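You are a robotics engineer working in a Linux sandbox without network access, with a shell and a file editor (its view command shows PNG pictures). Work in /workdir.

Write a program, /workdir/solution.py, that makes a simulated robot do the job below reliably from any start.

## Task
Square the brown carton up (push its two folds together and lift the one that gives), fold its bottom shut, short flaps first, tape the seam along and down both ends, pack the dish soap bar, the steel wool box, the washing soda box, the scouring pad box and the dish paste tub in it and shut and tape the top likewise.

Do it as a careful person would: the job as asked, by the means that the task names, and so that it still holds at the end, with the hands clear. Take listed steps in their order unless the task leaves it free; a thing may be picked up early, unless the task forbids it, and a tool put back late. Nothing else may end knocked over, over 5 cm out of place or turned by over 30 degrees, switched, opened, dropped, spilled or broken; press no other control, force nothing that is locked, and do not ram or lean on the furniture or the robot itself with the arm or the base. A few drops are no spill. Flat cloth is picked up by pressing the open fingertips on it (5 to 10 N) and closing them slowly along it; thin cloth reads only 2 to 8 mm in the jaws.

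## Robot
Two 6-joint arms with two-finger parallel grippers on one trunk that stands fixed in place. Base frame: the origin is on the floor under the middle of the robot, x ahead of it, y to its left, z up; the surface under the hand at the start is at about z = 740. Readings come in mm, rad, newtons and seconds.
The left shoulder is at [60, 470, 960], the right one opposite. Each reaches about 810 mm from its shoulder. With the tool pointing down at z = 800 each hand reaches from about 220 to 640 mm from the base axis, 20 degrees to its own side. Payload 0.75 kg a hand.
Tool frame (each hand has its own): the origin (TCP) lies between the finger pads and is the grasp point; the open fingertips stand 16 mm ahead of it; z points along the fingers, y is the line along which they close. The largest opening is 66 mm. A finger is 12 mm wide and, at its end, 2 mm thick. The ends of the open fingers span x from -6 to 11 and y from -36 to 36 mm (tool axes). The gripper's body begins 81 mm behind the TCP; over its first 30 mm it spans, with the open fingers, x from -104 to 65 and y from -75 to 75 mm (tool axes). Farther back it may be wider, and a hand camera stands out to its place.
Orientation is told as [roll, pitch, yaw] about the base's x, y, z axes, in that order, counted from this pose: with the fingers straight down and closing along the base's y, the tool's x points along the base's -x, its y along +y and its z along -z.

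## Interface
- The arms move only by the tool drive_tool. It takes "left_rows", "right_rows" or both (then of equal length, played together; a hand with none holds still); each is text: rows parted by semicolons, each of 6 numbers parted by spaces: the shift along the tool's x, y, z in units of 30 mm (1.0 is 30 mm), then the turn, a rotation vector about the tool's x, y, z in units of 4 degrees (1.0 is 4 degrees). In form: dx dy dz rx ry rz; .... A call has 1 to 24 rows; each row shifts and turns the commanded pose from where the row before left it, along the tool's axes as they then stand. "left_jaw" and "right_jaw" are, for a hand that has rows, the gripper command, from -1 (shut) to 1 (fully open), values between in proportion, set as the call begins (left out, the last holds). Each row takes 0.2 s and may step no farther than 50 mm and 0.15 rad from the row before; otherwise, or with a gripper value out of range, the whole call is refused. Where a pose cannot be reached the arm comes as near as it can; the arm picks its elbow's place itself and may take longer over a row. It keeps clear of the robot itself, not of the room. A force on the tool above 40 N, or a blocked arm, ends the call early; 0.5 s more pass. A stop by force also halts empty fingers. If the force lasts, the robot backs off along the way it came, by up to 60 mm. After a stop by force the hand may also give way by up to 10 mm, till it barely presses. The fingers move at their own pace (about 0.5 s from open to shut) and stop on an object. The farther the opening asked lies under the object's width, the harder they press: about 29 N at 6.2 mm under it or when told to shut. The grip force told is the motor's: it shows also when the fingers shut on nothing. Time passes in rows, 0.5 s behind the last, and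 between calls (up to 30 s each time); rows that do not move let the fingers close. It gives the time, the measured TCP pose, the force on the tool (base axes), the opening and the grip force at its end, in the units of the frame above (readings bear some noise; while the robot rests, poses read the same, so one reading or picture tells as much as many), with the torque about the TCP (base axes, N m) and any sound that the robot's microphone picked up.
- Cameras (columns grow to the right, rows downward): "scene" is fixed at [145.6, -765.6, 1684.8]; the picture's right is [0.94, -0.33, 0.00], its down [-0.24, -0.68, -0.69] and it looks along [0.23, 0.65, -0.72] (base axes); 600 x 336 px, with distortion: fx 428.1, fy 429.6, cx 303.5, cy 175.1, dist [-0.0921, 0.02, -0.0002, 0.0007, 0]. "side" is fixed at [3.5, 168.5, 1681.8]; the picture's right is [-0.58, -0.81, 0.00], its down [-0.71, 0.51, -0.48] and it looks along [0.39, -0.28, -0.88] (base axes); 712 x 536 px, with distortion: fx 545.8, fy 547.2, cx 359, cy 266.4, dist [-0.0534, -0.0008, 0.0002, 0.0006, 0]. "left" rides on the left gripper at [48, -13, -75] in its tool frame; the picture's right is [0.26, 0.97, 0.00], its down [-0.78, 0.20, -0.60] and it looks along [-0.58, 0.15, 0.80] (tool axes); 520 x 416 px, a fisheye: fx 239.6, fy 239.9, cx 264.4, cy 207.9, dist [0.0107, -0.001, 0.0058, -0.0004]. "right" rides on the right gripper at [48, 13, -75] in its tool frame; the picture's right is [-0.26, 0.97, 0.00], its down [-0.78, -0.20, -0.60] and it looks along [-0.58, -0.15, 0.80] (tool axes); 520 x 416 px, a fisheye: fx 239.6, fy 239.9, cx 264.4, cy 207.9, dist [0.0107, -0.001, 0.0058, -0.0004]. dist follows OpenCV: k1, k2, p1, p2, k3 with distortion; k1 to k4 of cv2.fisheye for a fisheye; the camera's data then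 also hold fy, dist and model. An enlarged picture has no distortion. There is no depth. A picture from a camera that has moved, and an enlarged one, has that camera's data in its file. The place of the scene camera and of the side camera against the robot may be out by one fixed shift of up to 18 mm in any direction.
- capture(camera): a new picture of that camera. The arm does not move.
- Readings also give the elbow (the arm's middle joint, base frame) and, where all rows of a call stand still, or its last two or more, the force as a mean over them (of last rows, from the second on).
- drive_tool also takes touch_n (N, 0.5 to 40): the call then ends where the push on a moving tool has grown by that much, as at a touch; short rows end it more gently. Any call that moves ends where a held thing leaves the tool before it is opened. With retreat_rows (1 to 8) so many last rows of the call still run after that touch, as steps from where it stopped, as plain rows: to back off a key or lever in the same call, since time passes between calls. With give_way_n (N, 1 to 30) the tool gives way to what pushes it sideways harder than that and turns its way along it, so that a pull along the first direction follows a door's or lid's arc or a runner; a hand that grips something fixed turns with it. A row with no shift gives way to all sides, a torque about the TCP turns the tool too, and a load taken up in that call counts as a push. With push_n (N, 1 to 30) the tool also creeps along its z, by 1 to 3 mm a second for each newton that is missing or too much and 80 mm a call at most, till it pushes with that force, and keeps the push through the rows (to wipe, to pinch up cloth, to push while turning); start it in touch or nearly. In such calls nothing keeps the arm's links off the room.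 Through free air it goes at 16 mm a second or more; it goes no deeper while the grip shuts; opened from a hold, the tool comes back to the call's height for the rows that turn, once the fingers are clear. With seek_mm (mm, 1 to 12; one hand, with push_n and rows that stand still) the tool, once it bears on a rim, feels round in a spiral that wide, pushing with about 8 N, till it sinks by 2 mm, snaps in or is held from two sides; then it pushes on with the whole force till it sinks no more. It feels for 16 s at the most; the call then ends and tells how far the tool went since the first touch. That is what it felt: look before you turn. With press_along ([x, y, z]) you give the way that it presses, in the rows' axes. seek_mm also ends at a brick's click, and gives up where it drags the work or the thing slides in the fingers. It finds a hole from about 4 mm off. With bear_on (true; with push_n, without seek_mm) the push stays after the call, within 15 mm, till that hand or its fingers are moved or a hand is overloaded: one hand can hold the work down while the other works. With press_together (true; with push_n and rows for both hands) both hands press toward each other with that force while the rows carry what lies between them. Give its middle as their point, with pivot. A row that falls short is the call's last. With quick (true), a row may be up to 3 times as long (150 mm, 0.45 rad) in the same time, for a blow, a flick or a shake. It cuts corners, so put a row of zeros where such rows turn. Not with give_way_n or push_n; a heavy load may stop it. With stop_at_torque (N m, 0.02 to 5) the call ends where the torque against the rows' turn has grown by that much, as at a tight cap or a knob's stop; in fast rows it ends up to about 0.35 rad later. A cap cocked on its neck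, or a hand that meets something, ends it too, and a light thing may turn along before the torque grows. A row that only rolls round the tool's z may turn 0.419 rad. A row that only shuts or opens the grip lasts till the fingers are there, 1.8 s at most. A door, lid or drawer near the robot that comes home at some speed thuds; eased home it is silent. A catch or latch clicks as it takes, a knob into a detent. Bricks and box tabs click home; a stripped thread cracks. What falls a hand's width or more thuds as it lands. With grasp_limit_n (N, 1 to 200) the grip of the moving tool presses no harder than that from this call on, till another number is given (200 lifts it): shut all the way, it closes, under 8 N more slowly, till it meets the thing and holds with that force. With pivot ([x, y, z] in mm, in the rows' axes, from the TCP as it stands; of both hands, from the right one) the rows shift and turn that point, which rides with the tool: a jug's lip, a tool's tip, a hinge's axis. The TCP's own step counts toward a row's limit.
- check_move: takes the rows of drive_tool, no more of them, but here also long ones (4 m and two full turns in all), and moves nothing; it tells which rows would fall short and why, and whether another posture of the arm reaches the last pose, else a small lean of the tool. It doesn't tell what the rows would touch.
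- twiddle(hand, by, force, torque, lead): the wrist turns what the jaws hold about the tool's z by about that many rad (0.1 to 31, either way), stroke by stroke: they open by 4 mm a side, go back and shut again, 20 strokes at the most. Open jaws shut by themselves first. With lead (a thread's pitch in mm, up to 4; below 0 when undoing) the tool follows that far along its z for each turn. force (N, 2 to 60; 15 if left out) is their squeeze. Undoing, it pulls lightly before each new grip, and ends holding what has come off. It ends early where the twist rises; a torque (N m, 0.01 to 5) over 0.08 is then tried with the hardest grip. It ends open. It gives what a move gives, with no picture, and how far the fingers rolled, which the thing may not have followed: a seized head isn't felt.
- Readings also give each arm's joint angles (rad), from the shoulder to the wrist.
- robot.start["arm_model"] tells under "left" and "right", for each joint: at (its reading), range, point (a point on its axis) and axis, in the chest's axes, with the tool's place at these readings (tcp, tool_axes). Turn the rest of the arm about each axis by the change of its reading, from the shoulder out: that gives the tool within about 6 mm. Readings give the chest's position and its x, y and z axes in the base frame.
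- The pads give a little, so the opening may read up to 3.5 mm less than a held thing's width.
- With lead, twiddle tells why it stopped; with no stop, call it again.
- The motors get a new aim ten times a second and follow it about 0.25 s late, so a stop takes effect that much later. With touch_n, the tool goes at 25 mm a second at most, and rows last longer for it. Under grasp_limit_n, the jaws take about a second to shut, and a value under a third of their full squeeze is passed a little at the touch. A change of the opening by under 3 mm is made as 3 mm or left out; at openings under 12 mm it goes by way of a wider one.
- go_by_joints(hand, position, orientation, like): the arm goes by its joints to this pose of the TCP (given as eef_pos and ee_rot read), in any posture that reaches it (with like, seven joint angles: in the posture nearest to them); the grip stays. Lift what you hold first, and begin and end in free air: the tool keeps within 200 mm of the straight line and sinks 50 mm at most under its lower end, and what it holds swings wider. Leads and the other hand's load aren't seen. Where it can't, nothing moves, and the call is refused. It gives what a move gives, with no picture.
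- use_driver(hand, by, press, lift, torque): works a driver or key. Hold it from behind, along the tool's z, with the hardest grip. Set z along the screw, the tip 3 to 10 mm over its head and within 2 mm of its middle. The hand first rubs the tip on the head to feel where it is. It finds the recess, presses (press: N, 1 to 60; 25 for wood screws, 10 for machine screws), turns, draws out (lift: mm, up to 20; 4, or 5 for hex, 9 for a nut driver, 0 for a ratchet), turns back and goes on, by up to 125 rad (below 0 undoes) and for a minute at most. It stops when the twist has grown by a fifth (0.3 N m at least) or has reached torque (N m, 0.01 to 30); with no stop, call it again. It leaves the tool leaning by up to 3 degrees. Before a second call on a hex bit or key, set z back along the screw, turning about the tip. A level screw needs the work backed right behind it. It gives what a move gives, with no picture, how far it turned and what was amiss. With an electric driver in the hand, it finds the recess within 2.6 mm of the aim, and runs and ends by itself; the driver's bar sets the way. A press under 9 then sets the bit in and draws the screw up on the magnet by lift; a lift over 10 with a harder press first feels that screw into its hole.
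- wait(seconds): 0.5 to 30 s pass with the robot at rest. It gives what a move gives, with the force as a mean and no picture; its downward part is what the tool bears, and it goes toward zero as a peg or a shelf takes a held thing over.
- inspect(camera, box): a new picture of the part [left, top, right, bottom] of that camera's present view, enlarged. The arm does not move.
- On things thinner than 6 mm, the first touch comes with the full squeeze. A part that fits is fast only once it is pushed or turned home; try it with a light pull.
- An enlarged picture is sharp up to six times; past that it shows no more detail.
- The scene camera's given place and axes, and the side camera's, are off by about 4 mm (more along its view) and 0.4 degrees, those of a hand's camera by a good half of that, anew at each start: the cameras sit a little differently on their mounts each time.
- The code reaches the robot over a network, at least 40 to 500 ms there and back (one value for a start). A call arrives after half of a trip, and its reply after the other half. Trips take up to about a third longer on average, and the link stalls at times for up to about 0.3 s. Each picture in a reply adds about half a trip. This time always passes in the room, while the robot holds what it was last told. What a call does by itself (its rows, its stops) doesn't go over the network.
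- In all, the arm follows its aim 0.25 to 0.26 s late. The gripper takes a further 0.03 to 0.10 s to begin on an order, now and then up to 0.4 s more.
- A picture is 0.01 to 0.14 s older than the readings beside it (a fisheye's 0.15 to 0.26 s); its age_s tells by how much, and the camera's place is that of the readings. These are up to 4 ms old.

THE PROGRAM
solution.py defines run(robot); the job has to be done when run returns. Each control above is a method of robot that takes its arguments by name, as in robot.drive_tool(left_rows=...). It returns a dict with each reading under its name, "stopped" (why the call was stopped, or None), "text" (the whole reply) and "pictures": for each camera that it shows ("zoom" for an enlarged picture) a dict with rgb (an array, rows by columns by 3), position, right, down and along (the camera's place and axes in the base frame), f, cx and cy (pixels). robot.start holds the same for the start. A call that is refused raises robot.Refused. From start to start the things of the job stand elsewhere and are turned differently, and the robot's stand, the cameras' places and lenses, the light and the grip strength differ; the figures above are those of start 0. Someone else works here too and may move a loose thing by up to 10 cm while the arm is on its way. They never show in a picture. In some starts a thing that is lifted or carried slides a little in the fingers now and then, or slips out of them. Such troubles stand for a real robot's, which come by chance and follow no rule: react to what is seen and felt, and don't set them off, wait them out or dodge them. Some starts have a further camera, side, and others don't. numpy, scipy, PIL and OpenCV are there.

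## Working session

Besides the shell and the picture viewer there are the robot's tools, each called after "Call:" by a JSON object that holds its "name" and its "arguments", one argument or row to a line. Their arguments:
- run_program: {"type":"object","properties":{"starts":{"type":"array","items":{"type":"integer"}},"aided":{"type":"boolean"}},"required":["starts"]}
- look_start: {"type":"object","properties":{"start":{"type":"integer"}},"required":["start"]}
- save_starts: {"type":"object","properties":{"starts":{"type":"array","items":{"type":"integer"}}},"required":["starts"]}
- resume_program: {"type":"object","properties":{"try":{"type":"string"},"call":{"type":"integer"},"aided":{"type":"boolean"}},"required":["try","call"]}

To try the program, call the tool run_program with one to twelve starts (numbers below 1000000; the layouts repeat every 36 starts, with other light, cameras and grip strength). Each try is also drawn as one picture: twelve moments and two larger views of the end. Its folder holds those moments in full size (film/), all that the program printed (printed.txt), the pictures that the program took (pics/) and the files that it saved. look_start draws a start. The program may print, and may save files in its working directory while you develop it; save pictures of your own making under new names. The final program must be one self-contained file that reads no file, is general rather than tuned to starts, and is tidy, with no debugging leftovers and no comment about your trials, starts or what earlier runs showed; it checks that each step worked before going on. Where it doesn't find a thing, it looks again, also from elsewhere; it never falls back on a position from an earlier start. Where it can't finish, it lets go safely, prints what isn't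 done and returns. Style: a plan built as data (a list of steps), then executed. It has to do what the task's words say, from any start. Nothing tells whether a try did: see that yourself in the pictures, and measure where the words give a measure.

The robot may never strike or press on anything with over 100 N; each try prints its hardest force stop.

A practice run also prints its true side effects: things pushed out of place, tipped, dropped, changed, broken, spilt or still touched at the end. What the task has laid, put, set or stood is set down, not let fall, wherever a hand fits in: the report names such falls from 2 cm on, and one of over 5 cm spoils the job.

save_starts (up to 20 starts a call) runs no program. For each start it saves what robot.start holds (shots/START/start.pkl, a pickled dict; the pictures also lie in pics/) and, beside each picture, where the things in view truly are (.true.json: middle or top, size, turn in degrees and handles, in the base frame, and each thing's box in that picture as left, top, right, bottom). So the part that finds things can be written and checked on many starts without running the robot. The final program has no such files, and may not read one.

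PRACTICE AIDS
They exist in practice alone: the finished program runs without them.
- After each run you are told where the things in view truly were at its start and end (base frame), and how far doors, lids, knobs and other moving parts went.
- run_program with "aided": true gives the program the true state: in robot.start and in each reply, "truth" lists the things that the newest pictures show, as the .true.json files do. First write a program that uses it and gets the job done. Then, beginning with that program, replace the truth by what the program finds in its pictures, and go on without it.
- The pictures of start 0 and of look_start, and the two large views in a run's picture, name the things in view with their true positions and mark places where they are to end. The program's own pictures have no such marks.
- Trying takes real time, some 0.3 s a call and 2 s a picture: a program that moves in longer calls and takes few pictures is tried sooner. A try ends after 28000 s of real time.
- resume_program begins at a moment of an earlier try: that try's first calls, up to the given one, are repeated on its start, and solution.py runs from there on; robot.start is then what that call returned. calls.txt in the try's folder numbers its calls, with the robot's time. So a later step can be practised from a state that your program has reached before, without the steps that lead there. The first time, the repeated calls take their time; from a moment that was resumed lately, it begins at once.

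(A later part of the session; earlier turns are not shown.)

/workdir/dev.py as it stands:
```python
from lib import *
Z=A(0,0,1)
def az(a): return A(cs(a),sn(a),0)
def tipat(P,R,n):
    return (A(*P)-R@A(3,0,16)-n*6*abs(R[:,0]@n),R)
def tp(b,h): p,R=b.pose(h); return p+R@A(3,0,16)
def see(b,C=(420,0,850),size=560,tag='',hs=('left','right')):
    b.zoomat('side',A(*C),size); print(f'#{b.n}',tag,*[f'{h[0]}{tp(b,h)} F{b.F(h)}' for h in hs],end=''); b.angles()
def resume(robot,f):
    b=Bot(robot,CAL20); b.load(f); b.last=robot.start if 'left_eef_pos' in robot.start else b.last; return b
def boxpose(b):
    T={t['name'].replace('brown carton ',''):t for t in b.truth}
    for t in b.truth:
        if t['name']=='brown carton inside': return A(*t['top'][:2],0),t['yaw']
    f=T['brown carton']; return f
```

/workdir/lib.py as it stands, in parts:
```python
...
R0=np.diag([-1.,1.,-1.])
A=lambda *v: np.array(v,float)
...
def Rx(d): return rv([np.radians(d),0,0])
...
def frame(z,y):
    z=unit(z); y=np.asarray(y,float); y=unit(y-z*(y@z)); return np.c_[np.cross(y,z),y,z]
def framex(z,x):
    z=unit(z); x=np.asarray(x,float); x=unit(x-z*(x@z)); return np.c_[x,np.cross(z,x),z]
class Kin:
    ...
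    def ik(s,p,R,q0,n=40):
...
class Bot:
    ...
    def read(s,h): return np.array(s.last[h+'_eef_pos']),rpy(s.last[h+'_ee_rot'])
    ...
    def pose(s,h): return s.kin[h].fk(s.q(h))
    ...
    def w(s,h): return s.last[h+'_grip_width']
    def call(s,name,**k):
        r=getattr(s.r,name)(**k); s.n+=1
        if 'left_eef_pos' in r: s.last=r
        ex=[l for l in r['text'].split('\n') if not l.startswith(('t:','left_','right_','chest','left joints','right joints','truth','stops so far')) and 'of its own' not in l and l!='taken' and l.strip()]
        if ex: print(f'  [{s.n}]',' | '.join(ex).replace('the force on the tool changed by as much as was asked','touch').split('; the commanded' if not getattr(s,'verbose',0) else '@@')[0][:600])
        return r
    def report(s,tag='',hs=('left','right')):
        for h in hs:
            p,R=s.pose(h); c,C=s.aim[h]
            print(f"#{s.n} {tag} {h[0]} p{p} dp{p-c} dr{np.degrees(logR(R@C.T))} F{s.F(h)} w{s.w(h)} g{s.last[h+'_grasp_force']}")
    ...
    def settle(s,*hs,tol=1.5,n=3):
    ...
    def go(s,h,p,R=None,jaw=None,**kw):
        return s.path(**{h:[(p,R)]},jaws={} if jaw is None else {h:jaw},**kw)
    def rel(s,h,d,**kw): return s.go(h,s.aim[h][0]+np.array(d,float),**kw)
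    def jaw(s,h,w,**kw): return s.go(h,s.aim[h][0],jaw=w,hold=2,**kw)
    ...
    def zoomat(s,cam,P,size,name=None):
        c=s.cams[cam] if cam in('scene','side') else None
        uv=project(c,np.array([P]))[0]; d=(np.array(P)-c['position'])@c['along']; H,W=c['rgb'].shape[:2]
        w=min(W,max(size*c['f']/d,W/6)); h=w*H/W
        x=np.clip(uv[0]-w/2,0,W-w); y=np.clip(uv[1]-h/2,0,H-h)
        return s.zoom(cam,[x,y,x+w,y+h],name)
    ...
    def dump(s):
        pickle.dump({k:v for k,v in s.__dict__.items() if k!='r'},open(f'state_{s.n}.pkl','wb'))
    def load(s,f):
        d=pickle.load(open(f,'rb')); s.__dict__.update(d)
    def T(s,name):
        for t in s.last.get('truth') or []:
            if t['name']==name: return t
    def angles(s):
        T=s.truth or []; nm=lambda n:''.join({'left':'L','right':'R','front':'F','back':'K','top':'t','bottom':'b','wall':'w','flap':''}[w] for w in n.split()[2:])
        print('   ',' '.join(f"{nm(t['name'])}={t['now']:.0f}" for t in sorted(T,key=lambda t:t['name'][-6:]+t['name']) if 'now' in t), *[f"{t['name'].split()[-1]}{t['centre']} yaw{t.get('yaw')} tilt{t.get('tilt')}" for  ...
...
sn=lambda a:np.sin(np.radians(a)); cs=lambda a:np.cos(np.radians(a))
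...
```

Call:
{"name": "resume_program", "arguments": {
  "try": "034_start20",
  "call": 114,
  "aided": true
}}

```text
start 20: the program ran to its end; ended at 472 s after 29 calls; force stops 0; side effects: none; picture: runs/035_start20/film.png
truly, at the start (base frame, mm): brown carton middle [441.0, 70.0, 742.0], turned -90.0 degrees; dish soap bar middle [344.0, -255.0, 755.0], turned -88.0 degrees; brown carton inside top [396.0, 70.0, 813.0], turned -90.0 degrees; steel wool box middle [425.0, -255.0, 760.0], turned -92.0 degrees; washing soda box middle [506.0, -255.0, 758.0], turned -89.0 degrees; scouring pad box middle [587.0, -255.0, 759.0], turned -91.0 degrees; dish paste tub middle [650.0, -343.0, 759.0], turned -104.0 degrees; brown carton left wall middle [441.0, 100.0, 748.0], turned to 2.0 degrees (shut 90.0, open 0.0); brown carton left bottom flap middle [359.0, 100.0, 748.0], turned to 0.0 degrees (shut 90.0, open 0.0); folded blue t-shirt middle [461.0, -424.0, 770.0], turned -89.0 degrees; brown carton front bottom flap middle [355.0, 70.0, 742.0], turned to 0.0 degrees (shut 90.0, open 0.0); folded cream t-shirt middle [467.0, -419.0, 750.0], turned -91.0 degrees; brown carton left top flap middle [523.0, 100.0, 748.0], turned to 0.0 degrees (shut 90.0, open 0.0); brown carton front top flap middle [527.0, 70.0, 742.0], turned to 0.0 degrees (shut 90.0, open 0.0); brown carton back wall middle [441.0, -70.0, 751.0], turned to 178.0 degrees (shut 90.0, open 0.0); brown carton back bottom flap middle [355.0, -70.0, 751.0], turned to 0.0 degrees (shut 90.0, open 0.0)
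truly, at the end (base frame, mm): brown carton middle [362.0, -59.0, 861.0], turned -31.0 degrees; dish soap bar middle [344.0, -255.0, 755.0], turned -88.0 degrees; brown carton inside top [399.0, 2.0, 906.0], turned -31.0 degrees; steel wool box middle [425.0, -256.0, 760.0], turned -92.0 degrees; washing soda box middle [506.0, -255.0, 758.0], turned -89.0 degrees; scouring pad box middle [587.0, -255.0, 759.0], turned -91.0 degrees; dish paste tub middle [650.0, -343.0, 759.0], turned -104.0 degrees; brown carton back bottom flap middle [427.0, 36.0, 934.0], turned to 53.1 degrees (shut 90.0, open 0.0); brown carton front bottom flap middle [377.0, -35.0, 934.0], turned to 53.1 degrees (shut 90.0, open 0.0); brown carton back wall middle [442.0, 60.0, 861.0], turned to 92.5 degrees (shut 90.0, open 0.0); brown carton left bottom flap middle [345.0, 34.0, 909.0], turned to 88.6 degrees (shut 90.0, open 0.0); brown carton right bottom flap middle [459.0, -33.0, 909.0], turned to 88.6 degrees (shut 90.0, open 0.0); brown carton left wall middle [315.0, 54.0, 861.0], turned to 87.5 degrees (shut 90.0, open 0.0); brown carton right wall middle [489.0, -52.0, 861.0], turned to 87.5 degrees (shut 90.0, open 0.0); brown carton back top flap middle [441.0, 60.0, 775.0], turned to 0.5 degrees (shut 90.0, open 0.0); brown carton front top flap middle [363.0, -59.0, 775.0], turned to 1.0 degrees (shut 90.0, open 0.0)
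truly, parts that move: brown carton left wall turns from 90 (shut) to 0 (open) degrees: 2 at the start, 2 to 89.6 on the way, 87.5 at the end; brown carton left bottom flap turns from 90 (shut) to 0 (open) degrees: 0 at the start, 0 to 146 on the way, 88.6 at the end; brown carton front bottom flap turns from 90 (shut) to 0 (open) degrees: 0 at the start, -1 to 90.3 on the way, 53.1 at the end; brown carton left top flap turns from 90 (shut) to 0 (open) degrees: 0 at the start, 0 to 0 on the way, -0 at the end; brown carton front top flap turns from 90 (shut) to 0 (open) degrees: 0 at the start, -0.8 to 1.8 on the way, 1 at the end; brown carton back wall turns from 90 (shut) to 0 (open) degrees: 178 at the start, 90.4 to 178 on the way, 92.5 at the end; brown carton back bottom flap turns from 90 (shut) to 0 (open) degrees: 0 at the start, 0 to 90.3 on the way, 53.1 at the end; brown carton right bottom flap turns from 90 (shut) to 0 (open) degrees: 69.5 at the start, 69.5 to 145 on the way, 88.6 at the end
#126  l[ 325.9  283.9 1014.8] F[ 3.2 -2.3 -0.7] r[ 356.8  -61.5 1007.5] F[-7.7 -8.4 -3.2]    Kw=93 Kb=0 Fb=-0 Lb=88 Rb=87 Ft=0 Lt=-0 Lw=87 Rw=87 carton[358.0, -61.0, 861.0] yaw-30.0 tilt90
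#131  l[441.7  81.3 951.5] F[-5.7  4.2 -3. ] r[345.2 -85.7 950.8] F[-1.2  0.4 -4.7]    Kw=93 Kb=0 Fb=-0 Lb=88 Rb=87 Kt=1 Ft=0 Lw=87 Rw=87 carton[358.0, -61.0, 861.0] yaw-30.0 tilt90
#133  l[434.2  56.  950.5] F[3.9 8.6 6.3] r[368.7 -48.4 947.7] F[ -8.3 -12.8   0.9]    Kw=93 Kb=16 Fb=25 Lb=88 Rb=88 Kt=0 Ft=1 Lw=87 Rw=87 carton[363.0, -60.0, 861.0] yaw-31.0 tilt90
#135  l[425.1  40.2 937.7] F[6.6 3.3 8.3] r[377.9 -33.4 932. ] F[ -7.3 -10.8   3.7]    Kw=93 Kb=49 Fb=58 Lb=89 Rb=88 Kt=-0 Ft=2 Lw=87 Rw=87 carton[362.0, -61.0, 861.0] yaw-31.0 tilt90
#137  l[419.4  32.  914.9] F[6.3 0.9 8.8] r[381.7 -26.9 914.9] F[-3.  -5.3  7.9]    Kw=93 Kb=90 Fb=90 Lb=90 Rb=90 Kt=1 Ft=0 Lw=87 Rw=87 carton[363.0, -59.0, 861.0] yaw-31.0 tilt90
#139  l[420.5  33.2 914. ] F[ 7.9  5.1 21.1] r[383.1 -25.4 914.3] F[-3.  -5.  21.3]    Kw=93 Kb=90 Fb=90 Lb=90 Rb=90 Kt=2 Ft=-1 Lw=87 Rw=87 carton[364.0, -58.0, 861.0] yaw-31.0 tilt90
#141  l[420.4  33.1 914.1] F[ 4.5  5.9 17.8] r[383.  -25.4 914.4] F[-2.3 -4.6 17.6]    Kw=93 Kb=90 Fb=90 Lb=90 Rb=90 Kt=2 Ft=-1 Lw=87 Rw=87 carton[364.0, -58.0, 861.0] yaw-31.0 tilt90
#143  l[423.   49.5 947.6] F[ 1.9 -2.9 -3.1] r[365.  -50.6 947.1] F[ 5.4  8.  -1.6]    Kw=92 Kb=53 Fb=53 Lb=89 Rb=89 Kt=0 Ft=1 Lw=88 Rw=88 carton[362.0, -59.0, 861.0] yaw-31.0 tilt90
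[{'name': 'brown carton inside', 'top': [399.0, 2.0, 906.0], 'size': [188.0, 128.0], 'yaw': -31.0}]
```

```bash
cd /workdir
cat > reach.py <<'E'
from dev import *
st=pickle.load(open('shots/20/start.pkl','rb')); K={h:Kin(st,h) for h in('left','right')}
def gunpose(P,d,lean,al,u):
    U=cs(lean)*Z+sn(lean)*d; V=sn(lean)*Z-cs(lean)*d; W=np.cross(V,U)
    return P+u*U+35.5*V,frame(-cs(al)*U-sn(al)*W,V)
def path(C,psi,top,l0=10,l1=50):
    d=az(psi); c=A(*C,top)
    W=[(-116,-50,l0),(-116,0,l0),(-104,12,l0),(0,12,15),(104,12,40),(116,0,l1),(116,-55,l1),(116,-55,30)]
    out=[]
    for a,b in zip(W,W[1:]):
        for f in np.linspace(0,1,8):
            s,z,l=A(*a)*(1-f)+A(*b)*f; out.append((c+s*d+z*Z,l))
    return d,out
if __name__=='__main__':
  k=K['right']
  for C in((420,-80),(400,0),(370,70)):
   for top in(912,841):
    for u in(236,190):
     for al in(-50,-62,-75):
      o=[]
      for psi in(-75,-60,-45,-30):
        d,W=path(C,psi,top); q=A(1,0,1.5,0,.5,0); Q=[];far=0;E=0
        for P,l in W:
            p,R=gunpose(P,d,l,al,u); q,e=k.ik(p,R,q,100); Q.append(q); far=max(far,np.linalg.norm(p-200*R[:,2]-k.pt[1])); E=max(E,e)
        Q=np.array(Q); o.append(f'{psi}: {far:.0f} q5>{abs(Q[:,4]).min():.2f} q4[{Q[:,3].min():.1f},{Q[:,3].max():.1f}]'+('!' if E>1 else ' '))
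      print(C,top,u,al,' | '.join(o))
E
python3 reach.py
```

```text
(420, -80) 912 236 -50 -75: 571 q5>0.46 q4[-0.7,1.5]  | -60: 537 q5>0.72 q4[-0.5,1.3]  | -45: 558 q5>0.62 q4[-0.2,1.2]  | -30: 646 q5>0.62 q4[0.2,1.1]!
(420, -80) 912 236 -62 -75: 544 q5>0.14 q4[-1.0,1.9]  | -60: 503 q5>0.39 q4[-1.0,1.6]  | -45: 517 q5>0.34 q4[-0.6,1.4]  | -30: 606 q5>0.29 q4[0.3,1.3] 
(420, -80) 912 236 -75 -75: 521 q5>0.09 q4[-3.1,-1.3]! | -60: 473 q5>0.05 q4[-1.8,-1.0]  | -45: 476 q5>0.09 q4[-1.8,1.7]  | -30: 563 q5>0.09 q4[-2.2,-0.7] 
(420, -80) 912 190 -50 -75: 552 q5>0.31 q4[-0.7,1.6]  | -60: 514 q5>0.57 q4[-0.6,1.4]  | -45: 525 q5>0.48 q4[-0.3,1.2]  | -30: 611 q5>0.47 q4[0.3,1.1]!
(420, -80) 912 190 -62 -75: 528 q5>0.10 q4[-1.1,2.6]  | -60: 483 q5>0.24 q4[-1.1,1.8]  | -45: 485 q5>0.26 q4[-1.0,1.5]  | -30: 570 q5>0.16 q4[0.4,1.3] 
(420, -80) 912 190 -75 -75: 508 q5>0.26 q4[-3.1,-1.4]! | -60: 456 q5>0.05 q4[-3.1,-1.5]! | -45: 445 q5>0.01 q4[-3.1,-1.2]! | -30: 529 q5>0.12 q4[-1.7,-0.2] 
(420, -80) 841 236 -50 -75: 534 q5>0.31 q4[-0.8,1.7]  | -60: 496 q5>0.50 q4[-0.7,1.4]  | -45: 535 q5>0.40 q4[-0.3,1.2]  | -30: 627 q5>0.40 q4[0.3,1.1]!
(420, -80) 841 236 -62 -75: 511 q5>0.06 q4[-1.7,-0.6]  | -60: 466 q5>0.17 q4[-1.3,1.8]  | -45: 495 q5>0.20 q4[-1.3,1.5]  | -30: 587 q5>0.14 q4[0.7,1.4] 
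(420, -80) 841 236 -75 -75: 492 q5>0.28 q4[-3.1,-1.4]! | -60: 441 q5>0.08 q4[-3.1,-1.6]! | -45: 456 q5>0.03 q4[-3.1,-1.2]! | -30: 547 q5>0.19 q4[-1.6,-0.3] 
(420, -80) 841 190 -50 -75: 521 q5>0.21 q4[-0.9,1.9]  | -60: 479 q5>0.35 q4[-0.8,1.6]  | -45: 505 q5>0.28 q4[-0.5,1.3]  | -30: 593 q5>0.27 q4[0.4,1.2] 
(420, -80) 841 190 -62 -75: 500 q5>0.11 q4[-3.1,-1.1]! | -60: 452 q5>0.03 q4[-1.7,-1.1]  | -45: 466 q5>0.07 q4[-1.9,1.6]  | -30: 554 q5>0.12 q4[-2.0,-0.7] 
(420, -80) 841 190 -75 -75: 485 q5>0.50 q4[-3.1,-1.5]! | -60: 430 q5>0.17 q4[-3.1,-1.8]! | -45: 429 q5>0.30 q4[-1.2,0.8]  | -30: 515 q5>0.32 q4[-1.5,-0.1] 
(400, 0) 912 236 -50 -75: 628 q5>0.32 q4[-0.6,1.6]! | -60: 590 q5>0.58 q4[-0.5,1.4]  | -45: 559 q5>0.74 q4[-0.3,1.2]  | -30: 642 q5>0.65 q4[0.1,1.1]!
(400, 0) 912 236 -62 -75: 605 q5>0.02 q4[-0.9,3.1]! | -60: 560 q5>0.29 q4[-0.9,1.7]  | -45: 524 q5>0.48 q4[-0.7,1.5]  | -30: 601 q5>0.30 q4[0.0,1.2] 
(400, 0) 912 236 -75 -75: 585 q5>0.23 q4[-3.1,-1.2]! | -60: 534 q5>0.05 q4[-1.6,-0.4]  | -45: 491 q5>0.10 q4[-1.6,1.9]  | -30: 560 q5>0.06 q4[0.7,3.1]!
(400, 0) 912 190 -50 -75: 612 q5>0.18 q4[-0.7,1.9]! | -60: 571 q5>0.45 q4[-0.6,1.5]  | -45: 536 q5>0.61 q4[-0.4,1.3]  | -30: 609 q5>0.51 q4[0.1,1.1]!
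(400, 0) 912 190 -62 -75: 592 q5>0.01 q4[-1.3,1.2]  | -60: 544 q5>0.20 q4[-1.0,2.0]  | -45: 502 q5>0.33 q4[-0.9,1.6]  | -30: 569 q5>0.16 q4[-0.1,1.3] 
(400, 0) 912 190 -75 -75: 575 q5>0.39 q4[-2.9,-1.3]! | -60: 521 q5>0.14 q4[-3.1,-1.3]! | -45: 472 q5>0.02 q4[-3.1,-1.0]! | -30: 529 q5>0.02 q4[-1.6,1.2] 
(400, 0) 841 236 -50 -75: 595 q5>0.12 q4[-0.7,2.0]  | -60: 555 q5>0.44 q4[-0.6,1.6]  | -45: 524 q5>0.53 q4[-0.4,1.3]  | -30: 622 q5>0.43 q4[0.1,1.1]!
(400, 0) 841 236 -62 -75: 575 q5>0.07 q4[-3.1,-1.0]! | -60: 528 q5>0.13 q4[-1.1,2.0]  | -45: 487 q5>0.25 q4[-1.1,1.6]  | -30: 582 q5>0.08 q4[0.0,1.3] 
(400, 0) 841 236 -75 -75: 560 q5>0.44 q4[-3.1,-1.3]! | -60: 506 q5>0.17 q4[-3.1,-1.4]! | -45: 459 q5>0.02 q4[-3.1,-1.0]! | -30: 543 q5>0.10 q4[-1.6,0.4] 
(400, 0) 841 190 -50 -75: 584 q5>0.04 q4[-0.8,2.9]  | -60: 541 q5>0.32 q4[-0.7,1.7]  | -45: 502 q5>0.42 q4[-0.5,1.4]  | -30: 591 q5>0.29 q4[0.1,1.2] 
(400, 0) 841 190 -62 -75: 567 q5>0.22 q4[-3.1,-1.0]! | -60: 517 q5>0.05 q4[-1.5,-0.7]  | -45: 471 q5>0.11 q4[-1.4,1.7]  | -30: 553 q5>0.01 q4[0.2,3.1]!
(400, 0) 841 190 -75 -75: 554 q5>0.59 q4[-3.0,-1.4]! | -60: 498 q5>0.31 q4[-3.1,-1.6]! | -45: 447 q5>0.07 q4[-3.1,-1.9]! | -30: 515 q5>0.24 q4[-1.4,0.3] 
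(370, 70) 912 236 -50 -75: 680 q5>0.18 q4[-0.7,1.8]! | -60: 640 q5>0.46 q4[-0.5,1.4]! | -45: 605 q5>0.76 q4[-0.4,1.2]  | -30: 635 q5>0.75 q4[-0.0,1.1]!
(370, 70) 912 236 -62 -75: 660 q5>1.31 q4[-1.0,1.0]! | -60: 613 q5>0.13 q4[-0.8,1.9]! | -45: 572 q5>0.47 q4[-0.7,1.5]  | -30: 595 q5>0.40 q4[-0.3,1.3] 
(370, 70) 912 236 -75 -75: 643 q5>0.41 q4[-2.6,-1.1]! | -60: 590 q5>0.09 q4[-3.1,-1.1]! | -45: 542 q5>0.10 q4[-1.3,2.0]  | -30: 556 q5>0.18 q4[-1.5,1.6] 
(370, 70) 912 190 -50 -75: 666 q5>0.04 q4[-0.7,2.3]! | -60: 624 q5>0.33 q4[-0.6,1.6]! | -45: 585 q5>0.64 q4[-0.4,1.3]  | -30: 606 q5>0.61 q4[-0.1,1.1] 
(370, 70) 912 190 -62 -75: 648 q5>1.27 q4[-1.0,0.9]! | -60: 599 q5>0.03 q4[-0.9,2.2]  | -45: 554 q5>0.33 q4[-0.8,1.7]  | -30: 566 q5>0.28 q4[-0.4,1.4] 
(370, 70) 912 190 -75 -75: 634 q5>0.54 q4[-2.5,-1.2]! | -60: 579 q5>0.22 q4[-3.1,-1.2]! | -45: 528 q5>0.03 q4[-2.7,-0.7]! | -30: 528 q5>0.04 q4[-2.1,1.7] 
(370, 70) 841 236 -50 -75: 650 q5>1.36 q4[-0.7,1.1]! | -60: 608 q5>0.30 q4[-0.6,1.7]! | -45: 569 q5>0.61 q4[-0.4,1.3]  | -30: 615 q5>0.52 q4[-0.1,1.1]!
(370, 70) 841 236 -62 -75: 633 q5>0.20 q4[-3.1,-0.9]! | -60: 584 q5>0.07 q4[-1.0,2.6]  | -45: 539 q5>0.26 q4[-1.0,1.7]  | -30: 576 q5>0.20 q4[-0.5,1.4] 
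(370, 70) 841 236 -75 -75: 619 q5>1.17 q4[-1.3,1.0]! | -60: 565 q5>0.30 q4[-3.1,-1.3]! | -45: 515 q5>0.04 q4[-3.1,-1.4]! | -30: 539 q5>0.01 q4[-3.1,-1.3]!
(370, 70) 841 190 -50 -75: 641 q5>1.30 q4[-0.7,1.0]! | -60: 596 q5>0.19 q4[-0.7,1.9]  | -45: 555 q5>0.47 q4[-0.5,1.5]  | -30: 588 q5>0.40 q4[-0.1,1.2] 
(370, 70) 841 190 -62 -75: 626 q5>0.32 q4[-3.0,-0.9]! | -60: 575 q5>0.06 q4[-3.1,-0.9]! | -45: 527 q5>0.13 q4[-1.2,1.9]  | -30: 550 q5>0.13 q4[-1.2,1.5] 
(370, 70) 841 190 -75 -75: 616 q5>0.68 q4[-2.7,-1.2]! | -60: 559 q5>0.42 q4[-3.1,-1.4]! | -45: 506 q5>0.12 q4[-3.1,-1.6]! | -30: 515 q5>0.17 q4[-1.4,0.9] 
```

```bash
cd /workdir
cat >> dev.py <<'E'
def T_(psi,phi): return frame(az(psi)*cs(phi)-Z*sn(phi),az(psi+90))
def gunpose(P,d,lean,al,u):
    U=cs(lean)*Z+sn(lean)*d; V=sn(lean)*Z-cs(lean)*d; W=np.cross(V,U)
    return P+u*U+35.5*V,frame(-cs(al)*U-sn(al)*W,V)
def guninfo(b):
    g=[t for t in b.truth if t['name']=='red tape gun']
    if not g: print('no gun'); return
    p,R=b.pose('right'); d=R.T@(A(*g[0]['centre'])-p); al=np.degrees(np.arctan2(-d[0],d[2])); u=142+np.hypot(d[0],d[2])
    print(f'   gun al {al:.1f} u {u:.0f} dv {d[1]-16:.1f} tilt {g[0]["tilt"]} w {b.w("right")} g {b.last["right_grasp_force"]}'); return al,u
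E
cat > solution.py <<'E'
import sys; sys.path.insert(0,'/workdir')
from dev import *
def run(robot):
    b=resume(robot,'/workdir/runs/034_start20/state_114.pkl'); V=(400,0,900)
    b.path(left=[(A(390,150,1010),Rx(-25)@R0),(A(330,280,1030),R0)],right=[(A(390,-140,1010),Rx(25)@R0)])
    def pin(C,psi,z):
        d=az(psi); n=np.cross(Z,d); return (A(*C,z)+71.75*n,framex(-Z+0.25*d,-d))
    b.path(right=[pin((390,6),90,1015)],jaws={'right':30},ang=8); b.path(right=[pin((390,6),90,964)],step=15); b.settle('right'); b.jaw('right',0)
    b.path(right=[pin(A(390,6)+f*A(5,-26),90+45*f,965) for f in np.linspace(0.1,1,10)],hold=1); b.settle('right')
    b.jaw('right',30); b.rel('right',[0,0,55]); see(b,V,450)
    c=A(395,-20,912); d=az(135); n=np.cross(Z,d)
    def hands(th,r,off,lean):
        out={}
        for h,s in(('left',-1),('right',1)):
            R=framex(-Z*cs(lean)-s*n*sn(lean),n if s>0 else d); m=s*n*cs(th)+Z*sn(th); e=-s*n*sn(th)+Z*cs(th)
            out[h]=tipat(c+s*71.75*n+r*e+(off+2)*m,R,-m)
        return out
    def seq(L,**k):
        H=[hands(*l) for l in L]; return b.path(left=[h['left'] for h in H],right=[h['right'] for h in H],**k)
    seq([(0,105,30,30)],jaws={'left':0,'right':0},ang=8); seq([(0,40,20,30)]); b.settle('left','right')
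    seq([(t,40,-4,30) for t in(0,15,30,45,60)]+[(75,40,-6,30),(90,40,-12,30)],step=10,hold=1)
    b.call('wait',seconds=8)
    seq([(t,40,4,30) for t in(90,70,50,30)]+[(30,120,40,30)],step=15,hold=1); see(b,V,450)
    print([t for t in b.truth if 'inside' in t['name']])
    b.path(left=[(A(380,280,1030),R0)],right=[(A(400,-250,1020),T_(60,50)),(A(620,-220,900),T_(60,45)),(A(677,-135,815),T_(60,45))],jaws={'right':66})
    b.go('right',[677,-135,779],step=10); R=T_(65,48)
    b.go('right',[590,-125,779],R,step=10); b.go('right',[612,-125,779],R,step=10); b.go('right',[620,-108,768],R,step=10); b.settle('right')
    b.jaw('right',0)
    def sg(): b.zoomat('side',b.pose('right')[0]-A(0,0,120),450); guninfo(b)
    sg()
    b.path(right=[([615,-125,880],T_(62,48)),([590,-170,1020],T_(50,45)),([520,-240,1070],T_(40,35))],step=10,ang=3,hold=3); sg()
    for g in(16,12,8):
        b.jaw('right',0,grasp_limit_n=g); b.rel('right',[0,0,0],hold=5); sg()
    b.jaw('right',0,grasp_limit_n=200); sg()
    b.dump()
E
```

```text
(no output)
```

Call:
{"name": "resume_program", "arguments": {
  "try": "034_start20",
  "call": 114,
  "aided": true
}}

```text
start 20: the program ran to its end; ended at 504 s after 45 calls; force stops 0; side effects: ct gun is still touched; picture: runs/036_start20/film.png
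truly, at the start (base frame, mm): brown carton middle [441.0, 70.0, 742.0], turned -90.0 degrees; dish soap bar middle [344.0, -255.0, 755.0], turned -88.0 degrees; brown carton inside top [396.0, 70.0, 813.0], turned -90.0 degrees; steel wool box middle [425.0, -255.0, 760.0], turned -92.0 degrees; washing soda box middle [506.0, -255.0, 758.0], turned -89.0 degrees; scouring pad box middle [587.0, -255.0, 759.0], turned -91.0 degrees; dish paste tub middle [650.0, -343.0, 759.0], turned -104.0 degrees; brown carton left wall middle [441.0, 100.0, 748.0], turned to 2.0 degrees (shut 90.0, open 0.0); brown carton left bottom flap middle [359.0, 100.0, 748.0], turned to 0.0 degrees (shut 90.0, open 0.0); folded blue t-shirt middle [461.0, -424.0, 770.0], turned -89.0 degrees; brown carton front bottom flap middle [355.0, 70.0, 742.0], turned to 0.0 degrees (shut 90.0, open 0.0); folded cream t-shirt middle [467.0, -419.0, 750.0], turned -91.0 degrees; brown carton left top flap middle [523.0, 100.0, 748.0], turned to 0.0 degrees (shut 90.0, open 0.0); brown carton front top flap middle [527.0, 70.0, 742.0], turned to 0.0 degrees (shut 90.0, open 0.0); brown carton back wall middle [441.0, -70.0, 751.0], turned to 178.0 degrees (shut 90.0, open 0.0); brown carton back bottom flap middle [355.0, -70.0, 751.0], turned to 0.0 degrees (shut 90.0, open 0.0)
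truly, at the end (base frame, mm): brown carton middle [311.0, -113.0, 861.0], turned -45.0 degrees; dish soap bar middle [344.0, -255.0, 755.0], turned -88.0 degrees; brown carton inside top [361.0, -62.0, 906.0], turned -45.0 degrees; steel wool box middle [425.0, -256.0, 760.0], turned -92.0 degrees; washing soda box middle [506.0, -255.0, 758.0], turned -89.0 degrees; scouring pad box middle [587.0, -255.0, 759.0], turned -91.0 degrees; dish paste tub middle [650.0, -343.0, 759.0], turned -104.0 degrees; red tape gun middle [521.0, -218.0, 962.0], turned -91.0 degrees; brown carton right bottom flap middle [412.0, -109.0, 910.0], turned to 87.0 degrees (shut 90.0, open 0.0); brown carton right wall middle [436.0, -135.0, 861.0], turned to 87.2 degrees (shut 90.0, open 0.0); brown carton front bottom flap middle [330.0, -93.0, 935.0], turned to 50.3 degrees (shut 90.0, open 0.0); brown carton back bottom flap middle [416.0, -16.0, 948.0], turned to 1.4 degrees (shut 90.0, open 0.0); brown carton right top flap middle [436.0, -136.0, 779.0], turned to -0.0 degrees (shut 90.0, open 0.0); brown carton back wall middle [416.0, -15.0, 861.0], turned to 92.8 degrees (shut 90.0, open 0.0); brown carton left bottom flap middle [315.0, -19.0, 909.0], turned to 88.6 degrees (shut 90.0, open 0.0); brown carton left wall middle [291.0, 8.0, 861.0], turned to 87.2 degrees (shut 90.0, open 0.0)
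truly, parts that move: brown carton left wall turns from 90 (shut) to 0 (open) degrees: 2 at the start, 2 to 88.6 on the way, 87.2 at the end; brown carton left bottom flap turns from 90 (shut) to 0 (open) degrees: 0 at the start, 0 to 90 on the way, 88.6 at the end; brown carton front bottom flap turns from 90 (shut) to 0 (open) degrees: 0 at the start, -1.7 to 90.4 on the way, 50.3 at the end; brown carton left top flap turns from 90 (shut) to 0 (open) degrees: 0 at the start, 0 to 0 on the way, -0 at the end; brown carton front top flap turns from 90 (shut) to 0 (open) degrees: 0 at the start, 0 to 3.5 on the way, 1.8 at the end; brown carton back wall turns from 90 (shut) to 0 (open) degrees: 178 at the start, 91.4 to 178 on the way, 92.8 at the end; brown carton back bottom flap turns from 90 (shut) to 0 (open) degrees: 0 at the start, 0 to 1.4 on the way, 1.4 at the end; brown carton right bottom flap turns from 90 (shut) to 0 (open) degrees: 87.1 at the start, 87 to 90.1 on the way, 87 at the end
#128  l[ 326.   284.3 1014.6] F[ 1.9 -2.3  0. ] r[ 341.2  -69.3 1001.2] F[ 0.3 -0.4 -4.5]    Kw=93 Kb=0 Fb=-0 Lb=88 Rb=87 Ft=0 Lt=-0 Lw=87 Rw=87 carton[345.0, -70.0, 861.0] yaw-45.0 tilt90
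far 643 IKWARN #129 left minq5 1.46 err 31 dq 0.32 q [0.61, 0.85, 0.45, 0.53, 1.83, -0.03]
far 635 IKWARN #130 left minq5 1.78 err 24 dq 0.04 q [0.63, 0.96, 0.43, 0.53, 1.78, -0.05]
far 619 IKWARN #134 left minq5 1.68 err 12 dq 0.10 q [0.73, 1.04, 0.44, 0.53, 1.68, 0.0]
far 645 IKWARN #136 left minq5 1.71 err 36 dq 0.12 q [0.7, 0.88, 0.33, 0.53, 1.89, 0.1]
#137  l[ 408.6   38.1 1018.2] F[ 7.8 -6.3  2. ] r[ 357.8  -54.4 1035.3] F[ 0.8 -0.7 -5.1]    Kw=93 Kb=1 Fb=50 Lb=89 Rb=87 Kt=-1 Lt=-0 Lw=87 Rw=87 carton[311.0, -113.0, 861.0] yaw-45.0 tilt90
[{'name': 'brown carton inside', 'top': [361.0, -62.0, 906.0], 'size': [188.0, 128.0], 'yaw': -45.0}]
far 620 IKWARN #138 left minq5 1.48 err 14 dq 0.30 q [0.54, 0.05, 1.61, 0.0, 1.48, 0.53]
far 586 IKWARN #138 right minq5 0.70 err 0 dq 0.19 q [0.37, 1.13, 0.7, 0.69, 0.77, -1.05]
far 588 IKWARN #139 right minq5 0.73 err 0 dq 0.02 q [0.37, 1.2, 0.69, 0.72, 0.73, -1.1]
   gun al 50.7 u 235 dv 4.5 tilt 0 w 21.9 g 33.0
   gun al -19.3 u 242 dv -0.3 tilt 64 w 21.6 g 32.9
   gun al -42.5 u 242 dv 0.8 tilt 89 w 21.9 g 16.9
   gun al -42.6 u 242 dv 0.3 tilt 89 w 21.9 g 13.5
   gun al -43.9 u 243 dv 0.6 tilt 91 w 21.9 g 6.5
   gun al -44.2 u 242 dv 0.7 tilt 90 w 21.6 g 31.8
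```

```bash
cd /workdir; cat > solution.py <<'E'
import sys; sys.path.insert(0,'/workdir')
from dev import *
def run(robot):
    b=resume(robot,'/workdir/runs/034_start20/state_114.pkl'); V=(400,0,900)
    b.path(left=[(A(390,150,1010),Rx(-25)@R0),(A(330,280,1030),R0)],right=[(A(390,-140,1010),Rx(25)@R0)])
    def pin(C,psi,z):
        d=az(psi); n=np.cross(Z,d); return (A(*C,z)+71.75*n,framex(-Z+0.25*d,-d))
    b.path(right=[pin((390,6),90,1015)],jaws={'right':30},ang=8); b.path(right=[pin((390,6),90,964)],step=15); b.settle('right'); b.jaw('right',0)
    b.path(right=[pin(A(390,6)+f*A(5,-26),90+45*f,965) for f in np.linspace(0.1,1,10)],hold=1); b.settle('right')
    b.jaw('right',30); b.rel('right',[0,0,55]); see(b,V,450)
    c=A(396,-20,912); d=az(135); n=np.cross(Z,d); RL=T_(-110,35)
    def hands(th,r,off):
        out={}
        for h,s in(('left',-1),('right',1)):
            R=T_(45,55) if s>0 else RL; m=s*n*cs(th)+Z*sn(th); e=-s*n*sn(th)+Z*cs(th)
            out[h]=tipat(c-25*d+s*71.75*n+r*e+(off+2)*m,R,-m)
        return out
    def seq(L,**k):
        H=[hands(*l) for l in L]; return b.path(left=[h['left'] for h in H],right=[h['right'] for h in H],**k)
    seq([(0,105,30)],jaws={'left':0,'right':0},ang=8); seq([(0,40,20)]); b.settle('left','right')
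    seq([(t,40,-4) for t in(0,15,30,45,60)]+[(75,40,-6),(90,40,-12)],step=10,hold=1); see(b,V,450)
    L=lambda s,t,z:tipat(c-s*d-t*n+(z+3.5)*Z,RL,-Z)
    b.path(left=[L(30,30,2),L(42,-10,2),L(42,-10,-14)],step=8,hold=1); see(b,V,450)
    seq2=[hands(t,40,4)['right'] for t in(90,70)]
    b.path(right=seq2+[(A(330,-120,990),T_(45,55))],step=15); see(b,V,450)
    print([t for t in b.truth if 'inside' in t['name']])
    b.path(right=[(A(400,-250,1020),T_(60,50)),(A(620,-220,900),T_(60,45)),(A(677,-135,815),T_(60,45))],jaws={'right':66})
    b.go('right',[677,-135,779],step=10); R=T_(65,48)
    b.go('right',[590,-125,779],R,step=10); b.go('right',[612,-125,779],R,step=10); b.go('right',[620,-108,768],R,step=10); b.settle('right')
    b.jaw('right',0)
    def sg(): b.zoomat('side',b.pose('right')[0]-A(0,0,120),450); guninfo(b)
    sg()
    b.path(right=[([615,-125,880],T_(62,48)),([590,-170,1020],T_(50,45)),([520,-240,1070],T_(45,38))],step=10,ang=3,hold=3); sg()
    b.jaw('right',0,grasp_limit_n=14); b.rel('right',[0,0,0],hold=5)
    b.jaw('right',0,grasp_limit_n=200); sg(); b.report(); b.angles()
    b.dump()
E
```

```text
(no output)
```

Call:
{"name": "resume_program", "arguments": {
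  "try": "034_start20",
  "call": 114,
  "aided": true
}}

```text
start 20: the program ran to its end; ended at 488 s after 37 calls; force stops 0; side effects: ct box back is still touched; ct gun is still touched; picture: runs/037_start20/film.png
truly, at the start (base frame, mm): brown carton middle [441.0, 70.0, 742.0], turned -90.0 degrees; dish soap bar middle [344.0, -255.0, 755.0], turned -88.0 degrees; brown carton inside top [396.0, 70.0, 813.0], turned -90.0 degrees; steel wool box middle [425.0, -255.0, 760.0], turned -92.0 degrees; washing soda box middle [506.0, -255.0, 758.0], turned -89.0 degrees; scouring pad box middle [587.0, -255.0, 759.0], turned -91.0 degrees; dish paste tub middle [650.0, -343.0, 759.0], turned -104.0 degrees; brown carton left wall middle [441.0, 100.0, 748.0], turned to 2.0 degrees (shut 90.0, open 0.0); brown carton left bottom flap middle [359.0, 100.0, 748.0], turned to 0.0 degrees (shut 90.0, open 0.0); folded blue t-shirt middle [461.0, -424.0, 770.0], turned -89.0 degrees; brown carton front bottom flap middle [355.0, 70.0, 742.0], turned to 0.0 degrees (shut 90.0, open 0.0); folded cream t-shirt middle [467.0, -419.0, 750.0], turned -91.0 degrees; brown carton left top flap middle [523.0, 100.0, 748.0], turned to 0.0 degrees (shut 90.0, open 0.0); brown carton front top flap middle [527.0, 70.0, 742.0], turned to 0.0 degrees (shut 90.0, open 0.0); brown carton back wall middle [441.0, -70.0, 751.0], turned to 178.0 degrees (shut 90.0, open 0.0); brown carton back bottom flap middle [355.0, -70.0, 751.0], turned to 0.0 degrees (shut 90.0, open 0.0)
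truly, at the end (base frame, mm): brown carton middle [280.0, -115.0, 861.0], turned -57.0 degrees; dish soap bar middle [344.0, -255.0, 755.0], turned -88.0 degrees; brown carton inside top [340.0, -76.0, 906.0], turned -57.0 degrees; steel wool box middle [425.0, -256.0, 760.0], turned -92.0 degrees; washing soda box middle [506.0, -255.0, 758.0], turned -89.0 degrees; scouring pad box middle [587.0, -255.0, 759.0], turned -91.0 degrees; dish paste tub middle [650.0, -343.0, 759.0], turned -104.0 degrees; brown carton back bottom flap middle [403.0, -42.0, 948.0], turned to 1.3 degrees (shut 90.0, open 0.0); brown carton back wall middle [403.0, -42.0, 861.0], turned to 92.8 degrees (shut 90.0, open 0.0); brown carton right bottom flap middle [379.0, -133.0, 910.0], turned to 87.0 degrees (shut 90.0, open 0.0); brown carton left bottom flap middle [304.0, -24.0, 909.0], turned to 88.5 degrees (shut 90.0, open 0.0); red tape gun middle [516.0, -222.0, 962.0], turned -133.0 degrees; brown carton right wall middle [398.0, -164.0, 861.0], turned to 87.2 degrees (shut 90.0, open 0.0); brown carton back top flap middle [404.0, -42.0, 775.0], turned to -0.8 degrees (shut 90.0, open 0.0); brown carton front bottom flap middle [301.0, -101.0, 937.0], turned to 45.7 degrees (shut 90.0, open 0.0); brown carton left wall middle [286.0, 7.0, 861.0], turned to 87.2 degrees (shut 90.0, open 0.0)
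truly, parts that move: brown carton left wall turns from 90 (shut) to 0 (open) degrees: 2 at the start, 2 to 88.6 on the way, 87.2 at the end; brown carton left bottom flap turns from 90 (shut) to 0 (open) degrees: 0 at the start, 0 to 89.6 on the way, 88.5 at the end; brown carton front bottom flap turns from 90 (shut) to 0 (open) degrees: 0 at the start, -1.7 to 87.8 on the way, 45.7 at the end; brown carton left top flap turns from 90 (shut) to 0 (open) degrees: 0 at the start, 0 to 0 on the way, -0 at the end; brown carton front top flap turns from 90 (shut) to 0 (open) degrees: 0 at the start, 0 to 0.9 on the way, 0.8 at the end; brown carton back wall turns from 90 (shut) to 0 (open) degrees: 178 at the start, 91.4 to 178 on the way, 92.8 at the end; brown carton back bottom flap turns from 90 (shut) to 0 (open) degrees: 0 at the start, 0 to 1.4 on the way, 1.3 at the end; brown carton right bottom flap turns from 90 (shut) to 0 (open) degrees: 87.1 at the start, 87 to 89.4 on the way, 87 at the end
#125  l[ 326.   284.  1014.3] F[ 3.  -2.  -1.7] r[ 340.9  -70.5 1002.3] F[ 0.1  1.1 -3.4]    Kw=92 Kb=0 Fb=0 Lb=88 Rb=87 Ft=1 Lt=-0 Lw=88 Rw=88 carton[342.0, -70.0, 861.0] yaw-45.0 tilt90
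far 587 IKWARN #126 left minq5 1.08 err 0 dq 0.25 q [0.5, 0.81, 0.7, 0.95, 1.48, -1.43]
#132  l[440.4 -11.4 907.2] F[3.4 1.7 2.4] r[393.6 -59.7 911.4] F[-0.5  1.1  6. ]    Kw=93 Kb=1 Fb=88 Lb=90 Rb=89 Kt=-1 Rt=-0 Lw=87 Rw=87 carton[315.0, -96.0, 861.0] yaw-48.0 tilt90
#134  l[420.3 -55.5 905.6] F[1.7 0.  2.5] r[393.3 -60.5 907.7] F[0.5 0.1 3.6]    Kw=93 Kb=1 Fb=46 Lb=88 Rb=87 Kt=-1 Rt=-0 Lw=87 Rw=87 carton[281.0, -115.0, 861.0] yaw-56.0 tilt90
#136  l[420.2 -55.4 904.3] F[ 0.8 -0.1  2.3] r[ 335.1 -116.3  974.7] F[ 4.4  4.8 -0.7]    Kw=93 Kb=1 Fb=46 Lb=88 Rb=87 Kt=-1 Rt=-0 Lw=87 Rw=87 carton[280.0, -115.0, 861.0] yaw-56.0 tilt90
[{'name': 'brown carton inside', 'top': [340.0, -75.0, 906.0], 'size': [188.0, 128.0], 'yaw': -56.0}]
far 586 IKWARN #137 right minq5 0.58 err 0 dq 0.24 q [0.37, 1.13, 0.7, 0.69, 0.77, -1.05]
far 588 IKWARN #138 right minq5 0.73 err 0 dq 0.02 q [0.37, 1.2, 0.69, 0.72, 0.73, -1.1]
   gun al 49.1 u 234 dv 4.0 tilt 0 w 21.9 g 33.0
   gun al -16.1 u 242 dv 0.4 tilt 62 w 21.6 g 32.7
   gun al -44.8 u 242 dv 0.8 tilt 93 w 21.6 g 32.4
#151  l p[423.1 -44.7 910.5] dp[ 0.5  1.4 -7.5] dr[0.6 0.7 0.2] F[-1.6  2.   0.8] w0.0 g23.8
#151  r p[ 520.8 -241.1 1061.7] dp[ 0.8 -1.1 -8.3] dr[-0.9  0.9  0.5] F[ 9.   2.9 -2.5] w21.6 g32.4
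    Kw=93 Kb=1 Fb=46 Lb=88 Rb=87 Kt=-1 Lw=87 Rw=87 carton[280.0, -115.0, 861.0] yaw-57.0 tilt90 gun[516.0, -222.0, 962.0] yaw-133.0 tilt93
```

```bash
cd /workdir; python3 - <<'E'
s=open('solution.py').read()
i=s.index("    seq([(t,40,-4) for t in(0,15"); s=s[:i]+'''    see(b,V,350); b.dump()
    for t in(0,10,20,30,45,60):
        seq([(t,40,-4)],step=10,hold=1); see(b,V,350)
    b.pic('scene'); b.zoomat('scene',A(*V),350)
'''
open('solution.py','w').write(s)
E
cat runs/037_start20/calls.txt | tail -42 | head -22 | cut -c1-150
```

```text
110 391.1 s inspect
111 394.4 s drive_tool
112 394.5 s inspect
113 425.2 s wait
114 425.3 s inspect
115 427.5 s drive_tool
116 430.5 s drive_tool
117 431.9 s drive_tool
118 432.9 s drive_tool
119 433.9 s drive_tool
120 435.3 s drive_tool
121 438.1 s drive_tool
122 439.1 s drive_tool
123 441.3 s drive_tool
124 442.3 s drive_tool
125 442.4 s inspect
126 446.2 s drive_tool
127 447.5 s drive_tool
128 448.4 s drive_tool
129 449.4 s drive_tool
130 450.4 s drive_tool
131 454.2 s drive_tool
```

Call:
{"name": "resume_program", "arguments": {
  "try": "034_start20",
  "call": 114,
  "aided": true
}}

```text
start 20: the program ran to its end; ended at 458 s after 31 calls; force stops 0; side effects: ct box back bottom is still touched; ct box front bottom is still touched; picture: runs/038_start20/film.png
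truly, at the start (base frame, mm): brown carton middle [441.0, 70.0, 742.0], turned -90.0 degrees; dish soap bar middle [344.0, -255.0, 755.0], turned -88.0 degrees; brown carton inside top [396.0, 70.0, 813.0], turned -90.0 degrees; steel wool box middle [425.0, -255.0, 760.0], turned -92.0 degrees; washing soda box middle [506.0, -255.0, 758.0], turned -89.0 degrees; scouring pad box middle [587.0, -255.0, 759.0], turned -91.0 degrees; dish paste tub middle [650.0, -343.0, 759.0], turned -104.0 degrees; brown carton left wall middle [441.0, 100.0, 748.0], turned to 2.0 degrees (shut 90.0, open 0.0); brown carton left bottom flap middle [359.0, 100.0, 748.0], turned to 0.0 degrees (shut 90.0, open 0.0); folded blue t-shirt middle [461.0, -424.0, 770.0], turned -89.0 degrees; brown carton front bottom flap middle [355.0, 70.0, 742.0], turned to 0.0 degrees (shut 90.0, open 0.0); folded cream t-shirt middle [467.0, -419.0, 750.0], turned -91.0 degrees; brown carton left top flap middle [523.0, 100.0, 748.0], turned to 0.0 degrees (shut 90.0, open 0.0); brown carton front top flap middle [527.0, 70.0, 742.0], turned to 0.0 degrees (shut 90.0, open 0.0); brown carton back wall middle [441.0, -70.0, 751.0], turned to 178.0 degrees (shut 90.0, open 0.0); brown carton back bottom flap middle [355.0, -70.0, 751.0], turned to 0.0 degrees (shut 90.0, open 0.0)
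truly, at the end (base frame, mm): brown carton middle [343.0, -75.0, 861.0], turned -45.0 degrees; dish soap bar middle [344.0, -255.0, 755.0], turned -88.0 degrees; brown carton inside top [394.0, -25.0, 906.0], turned -45.0 degrees; steel wool box middle [425.0, -256.0, 760.0], turned -92.0 degrees; washing soda box middle [506.0, -255.0, 758.0], turned -89.0 degrees; scouring pad box middle [587.0, -255.0, 759.0], turned -91.0 degrees; dish paste tub middle [650.0, -343.0, 759.0], turned -104.0 degrees; brown carton back bottom flap middle [443.0, 16.0, 947.0], turned to 13.5 degrees (shut 90.0, open 0.0); brown carton front bottom flap middle [365.0, -53.0, 929.0], turned to 61.6 degrees (shut 90.0, open 0.0); brown carton right bottom flap middle [444.0, -73.0, 910.0], turned to 87.4 degrees (shut 90.0, open 0.0); brown carton back wall middle [449.0, 22.0, 861.0], turned to 92.6 degrees (shut 90.0, open 0.0); brown carton left bottom flap middle [348.0, 19.0, 909.0], turned to 88.9 degrees (shut 90.0, open 0.0); brown carton right wall middle [468.0, -99.0, 861.0], turned to 87.4 degrees (shut 90.0, open 0.0); brown carton left wall middle [324.0, 45.0, 861.0], turned to 87.4 degrees (shut 90.0, open 0.0); brown carton back top flap middle [449.0, 22.0, 775.0], turned to 0.1 degrees (shut 90.0, open 0.0); brown carton front top flap middle [345.0, -74.0, 775.0], turned to 3.8 degrees (shut 90.0, open 0.0)
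truly, parts that move: brown carton left wall turns from 90 (shut) to 0 (open) degrees: 2 at the start, 2 to 88.6 on the way, 87.4 at the end; brown carton left bottom flap turns from 90 (shut) to 0 (open) degrees: 0 at the start, 0 to 88.9 on the way, 88.9 at the end; brown carton front bottom flap turns from 90 (shut) to 0 (open) degrees: 0 at the start, -0.6 to 61.6 on the way, 61.6 at the end; brown carton left top flap turns from 90 (shut) to 0 (open) degrees: 0 at the start, 0 to 0 on the way, -0 at the end; brown carton front top flap turns from 90 (shut) to 0 (open) degrees: 0 at the start, 0 to 4 on the way, 3.8 at the end; brown carton back wall turns from 90 (shut) to 0 (open) degrees: 178 at the start, 91.4 to 178 on the way, 92.6 at the end; brown carton back bottom flap turns from 90 (shut) to 0 (open) degrees: 0 at the start, 0 to 14.8 on the way, 13.5 at the end; brown carton right bottom flap turns from 90 (shut) to 0 (open) degrees: 87.1 at the start, 87 to 87.4 on the way, 87.4 at the end
#125  l[ 326.2  284.1 1014.5] F[ 3.2 -2.2 -0.3] r[ 341.9  -70.6 1005.8] F[ 0.2  1.1 -4.6]    Kw=93 Kb=0 Fb=-0 Lb=88 Rb=87 Ft=-0 Lt=-0 Lw=87 Rw=87 carton[344.0, -71.0, 861.0] yaw-45.0 tilt90
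far 587 IKWARN #126 left minq5 1.08 err 0 dq 0.25 q [0.5, 0.81, 0.7, 0.95, 1.48, -1.43]
#131  l[481.3  31.3 950.2] F[12.6 -7.8 -0.6] r[ 344.5 -107.6  952.9] F[ 2.3  3.2 -2.4]    Kw=93 Kb=0 Fb=-0 Lb=88 Rb=87 Kt=1 Ft=-0 Lw=87 Rw=87 carton[344.0, -71.0, 861.0] yaw-45.0 tilt90
#133  l[468.8  17.4 948.6] F[13.5 -6.  -0.3] r[360.2 -90.7 952.7] F[-6.1 -6.9 -1.5]    Kw=93 Kb=2 Fb=3 Lb=88 Rb=87 Kt=1 Ft=-0 Lw=87 Rw=87 carton[346.0, -72.0, 862.0] yaw-44.0 tilt90
#135  l[469.1  16.5 949.1] F[15.  -3.9  0.1] r[365.5 -86.7 952.3] F[-8.7 -7.9 -1.2]    Kw=93 Kb=6 Fb=8 Lb=88 Rb=87 Kt=1 Ft=-0 Lw=87 Rw=87 carton[348.0, -71.0, 864.0] yaw-44.0 tilt91
#137  l[467.9  15.8 948.3] F[15.3 -1.6  0.6] r[369.5 -82.2 950.4] F[ -9.4 -10.4  -0.6]    Kw=93 Kb=10 Fb=13 Lb=88 Rb=87 Kt=2 Ft=-0 Lw=87 Rw=87 carton[350.0, -69.0, 861.0] yaw-44.0 tilt90
#139  l[466.1  13.5 948. ] F[15.5  0.5  1.3] r[375.3 -77.6 949.4] F[-10.6 -10.6   3. ]    Kw=93 Kb=13 Fb=23 Lb=88 Rb=87 Kt=2 Ft=0 Lw=87 Rw=87 carton[350.0, -69.0, 861.0] yaw-44.0 tilt90
#141  l[463.7  10.2 942.6] F[15.2  2.6  0.1] r[382.2 -70.8 940.9] F[ -9.6 -10.3   1.2]    Kw=93 Kb=15 Fb=44 Lb=88 Rb=87 Kt=0 Ft=3 Lw=87 Rw=87 carton[347.0, -72.0, 861.0] yaw-44.0 tilt90
#143  l[463.7   7.9 937.6] F[14.8  2.8  2.5] r[386.3 -66.3 933.1] F[-10.  -11.9   3.7]    Kw=93 Kb=14 Fb=60 Lb=89 Rb=87 Kt=0 Ft=4 Lw=87 Rw=87 carton[345.0, -74.0, 861.0] yaw-45.0 tilt90
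```

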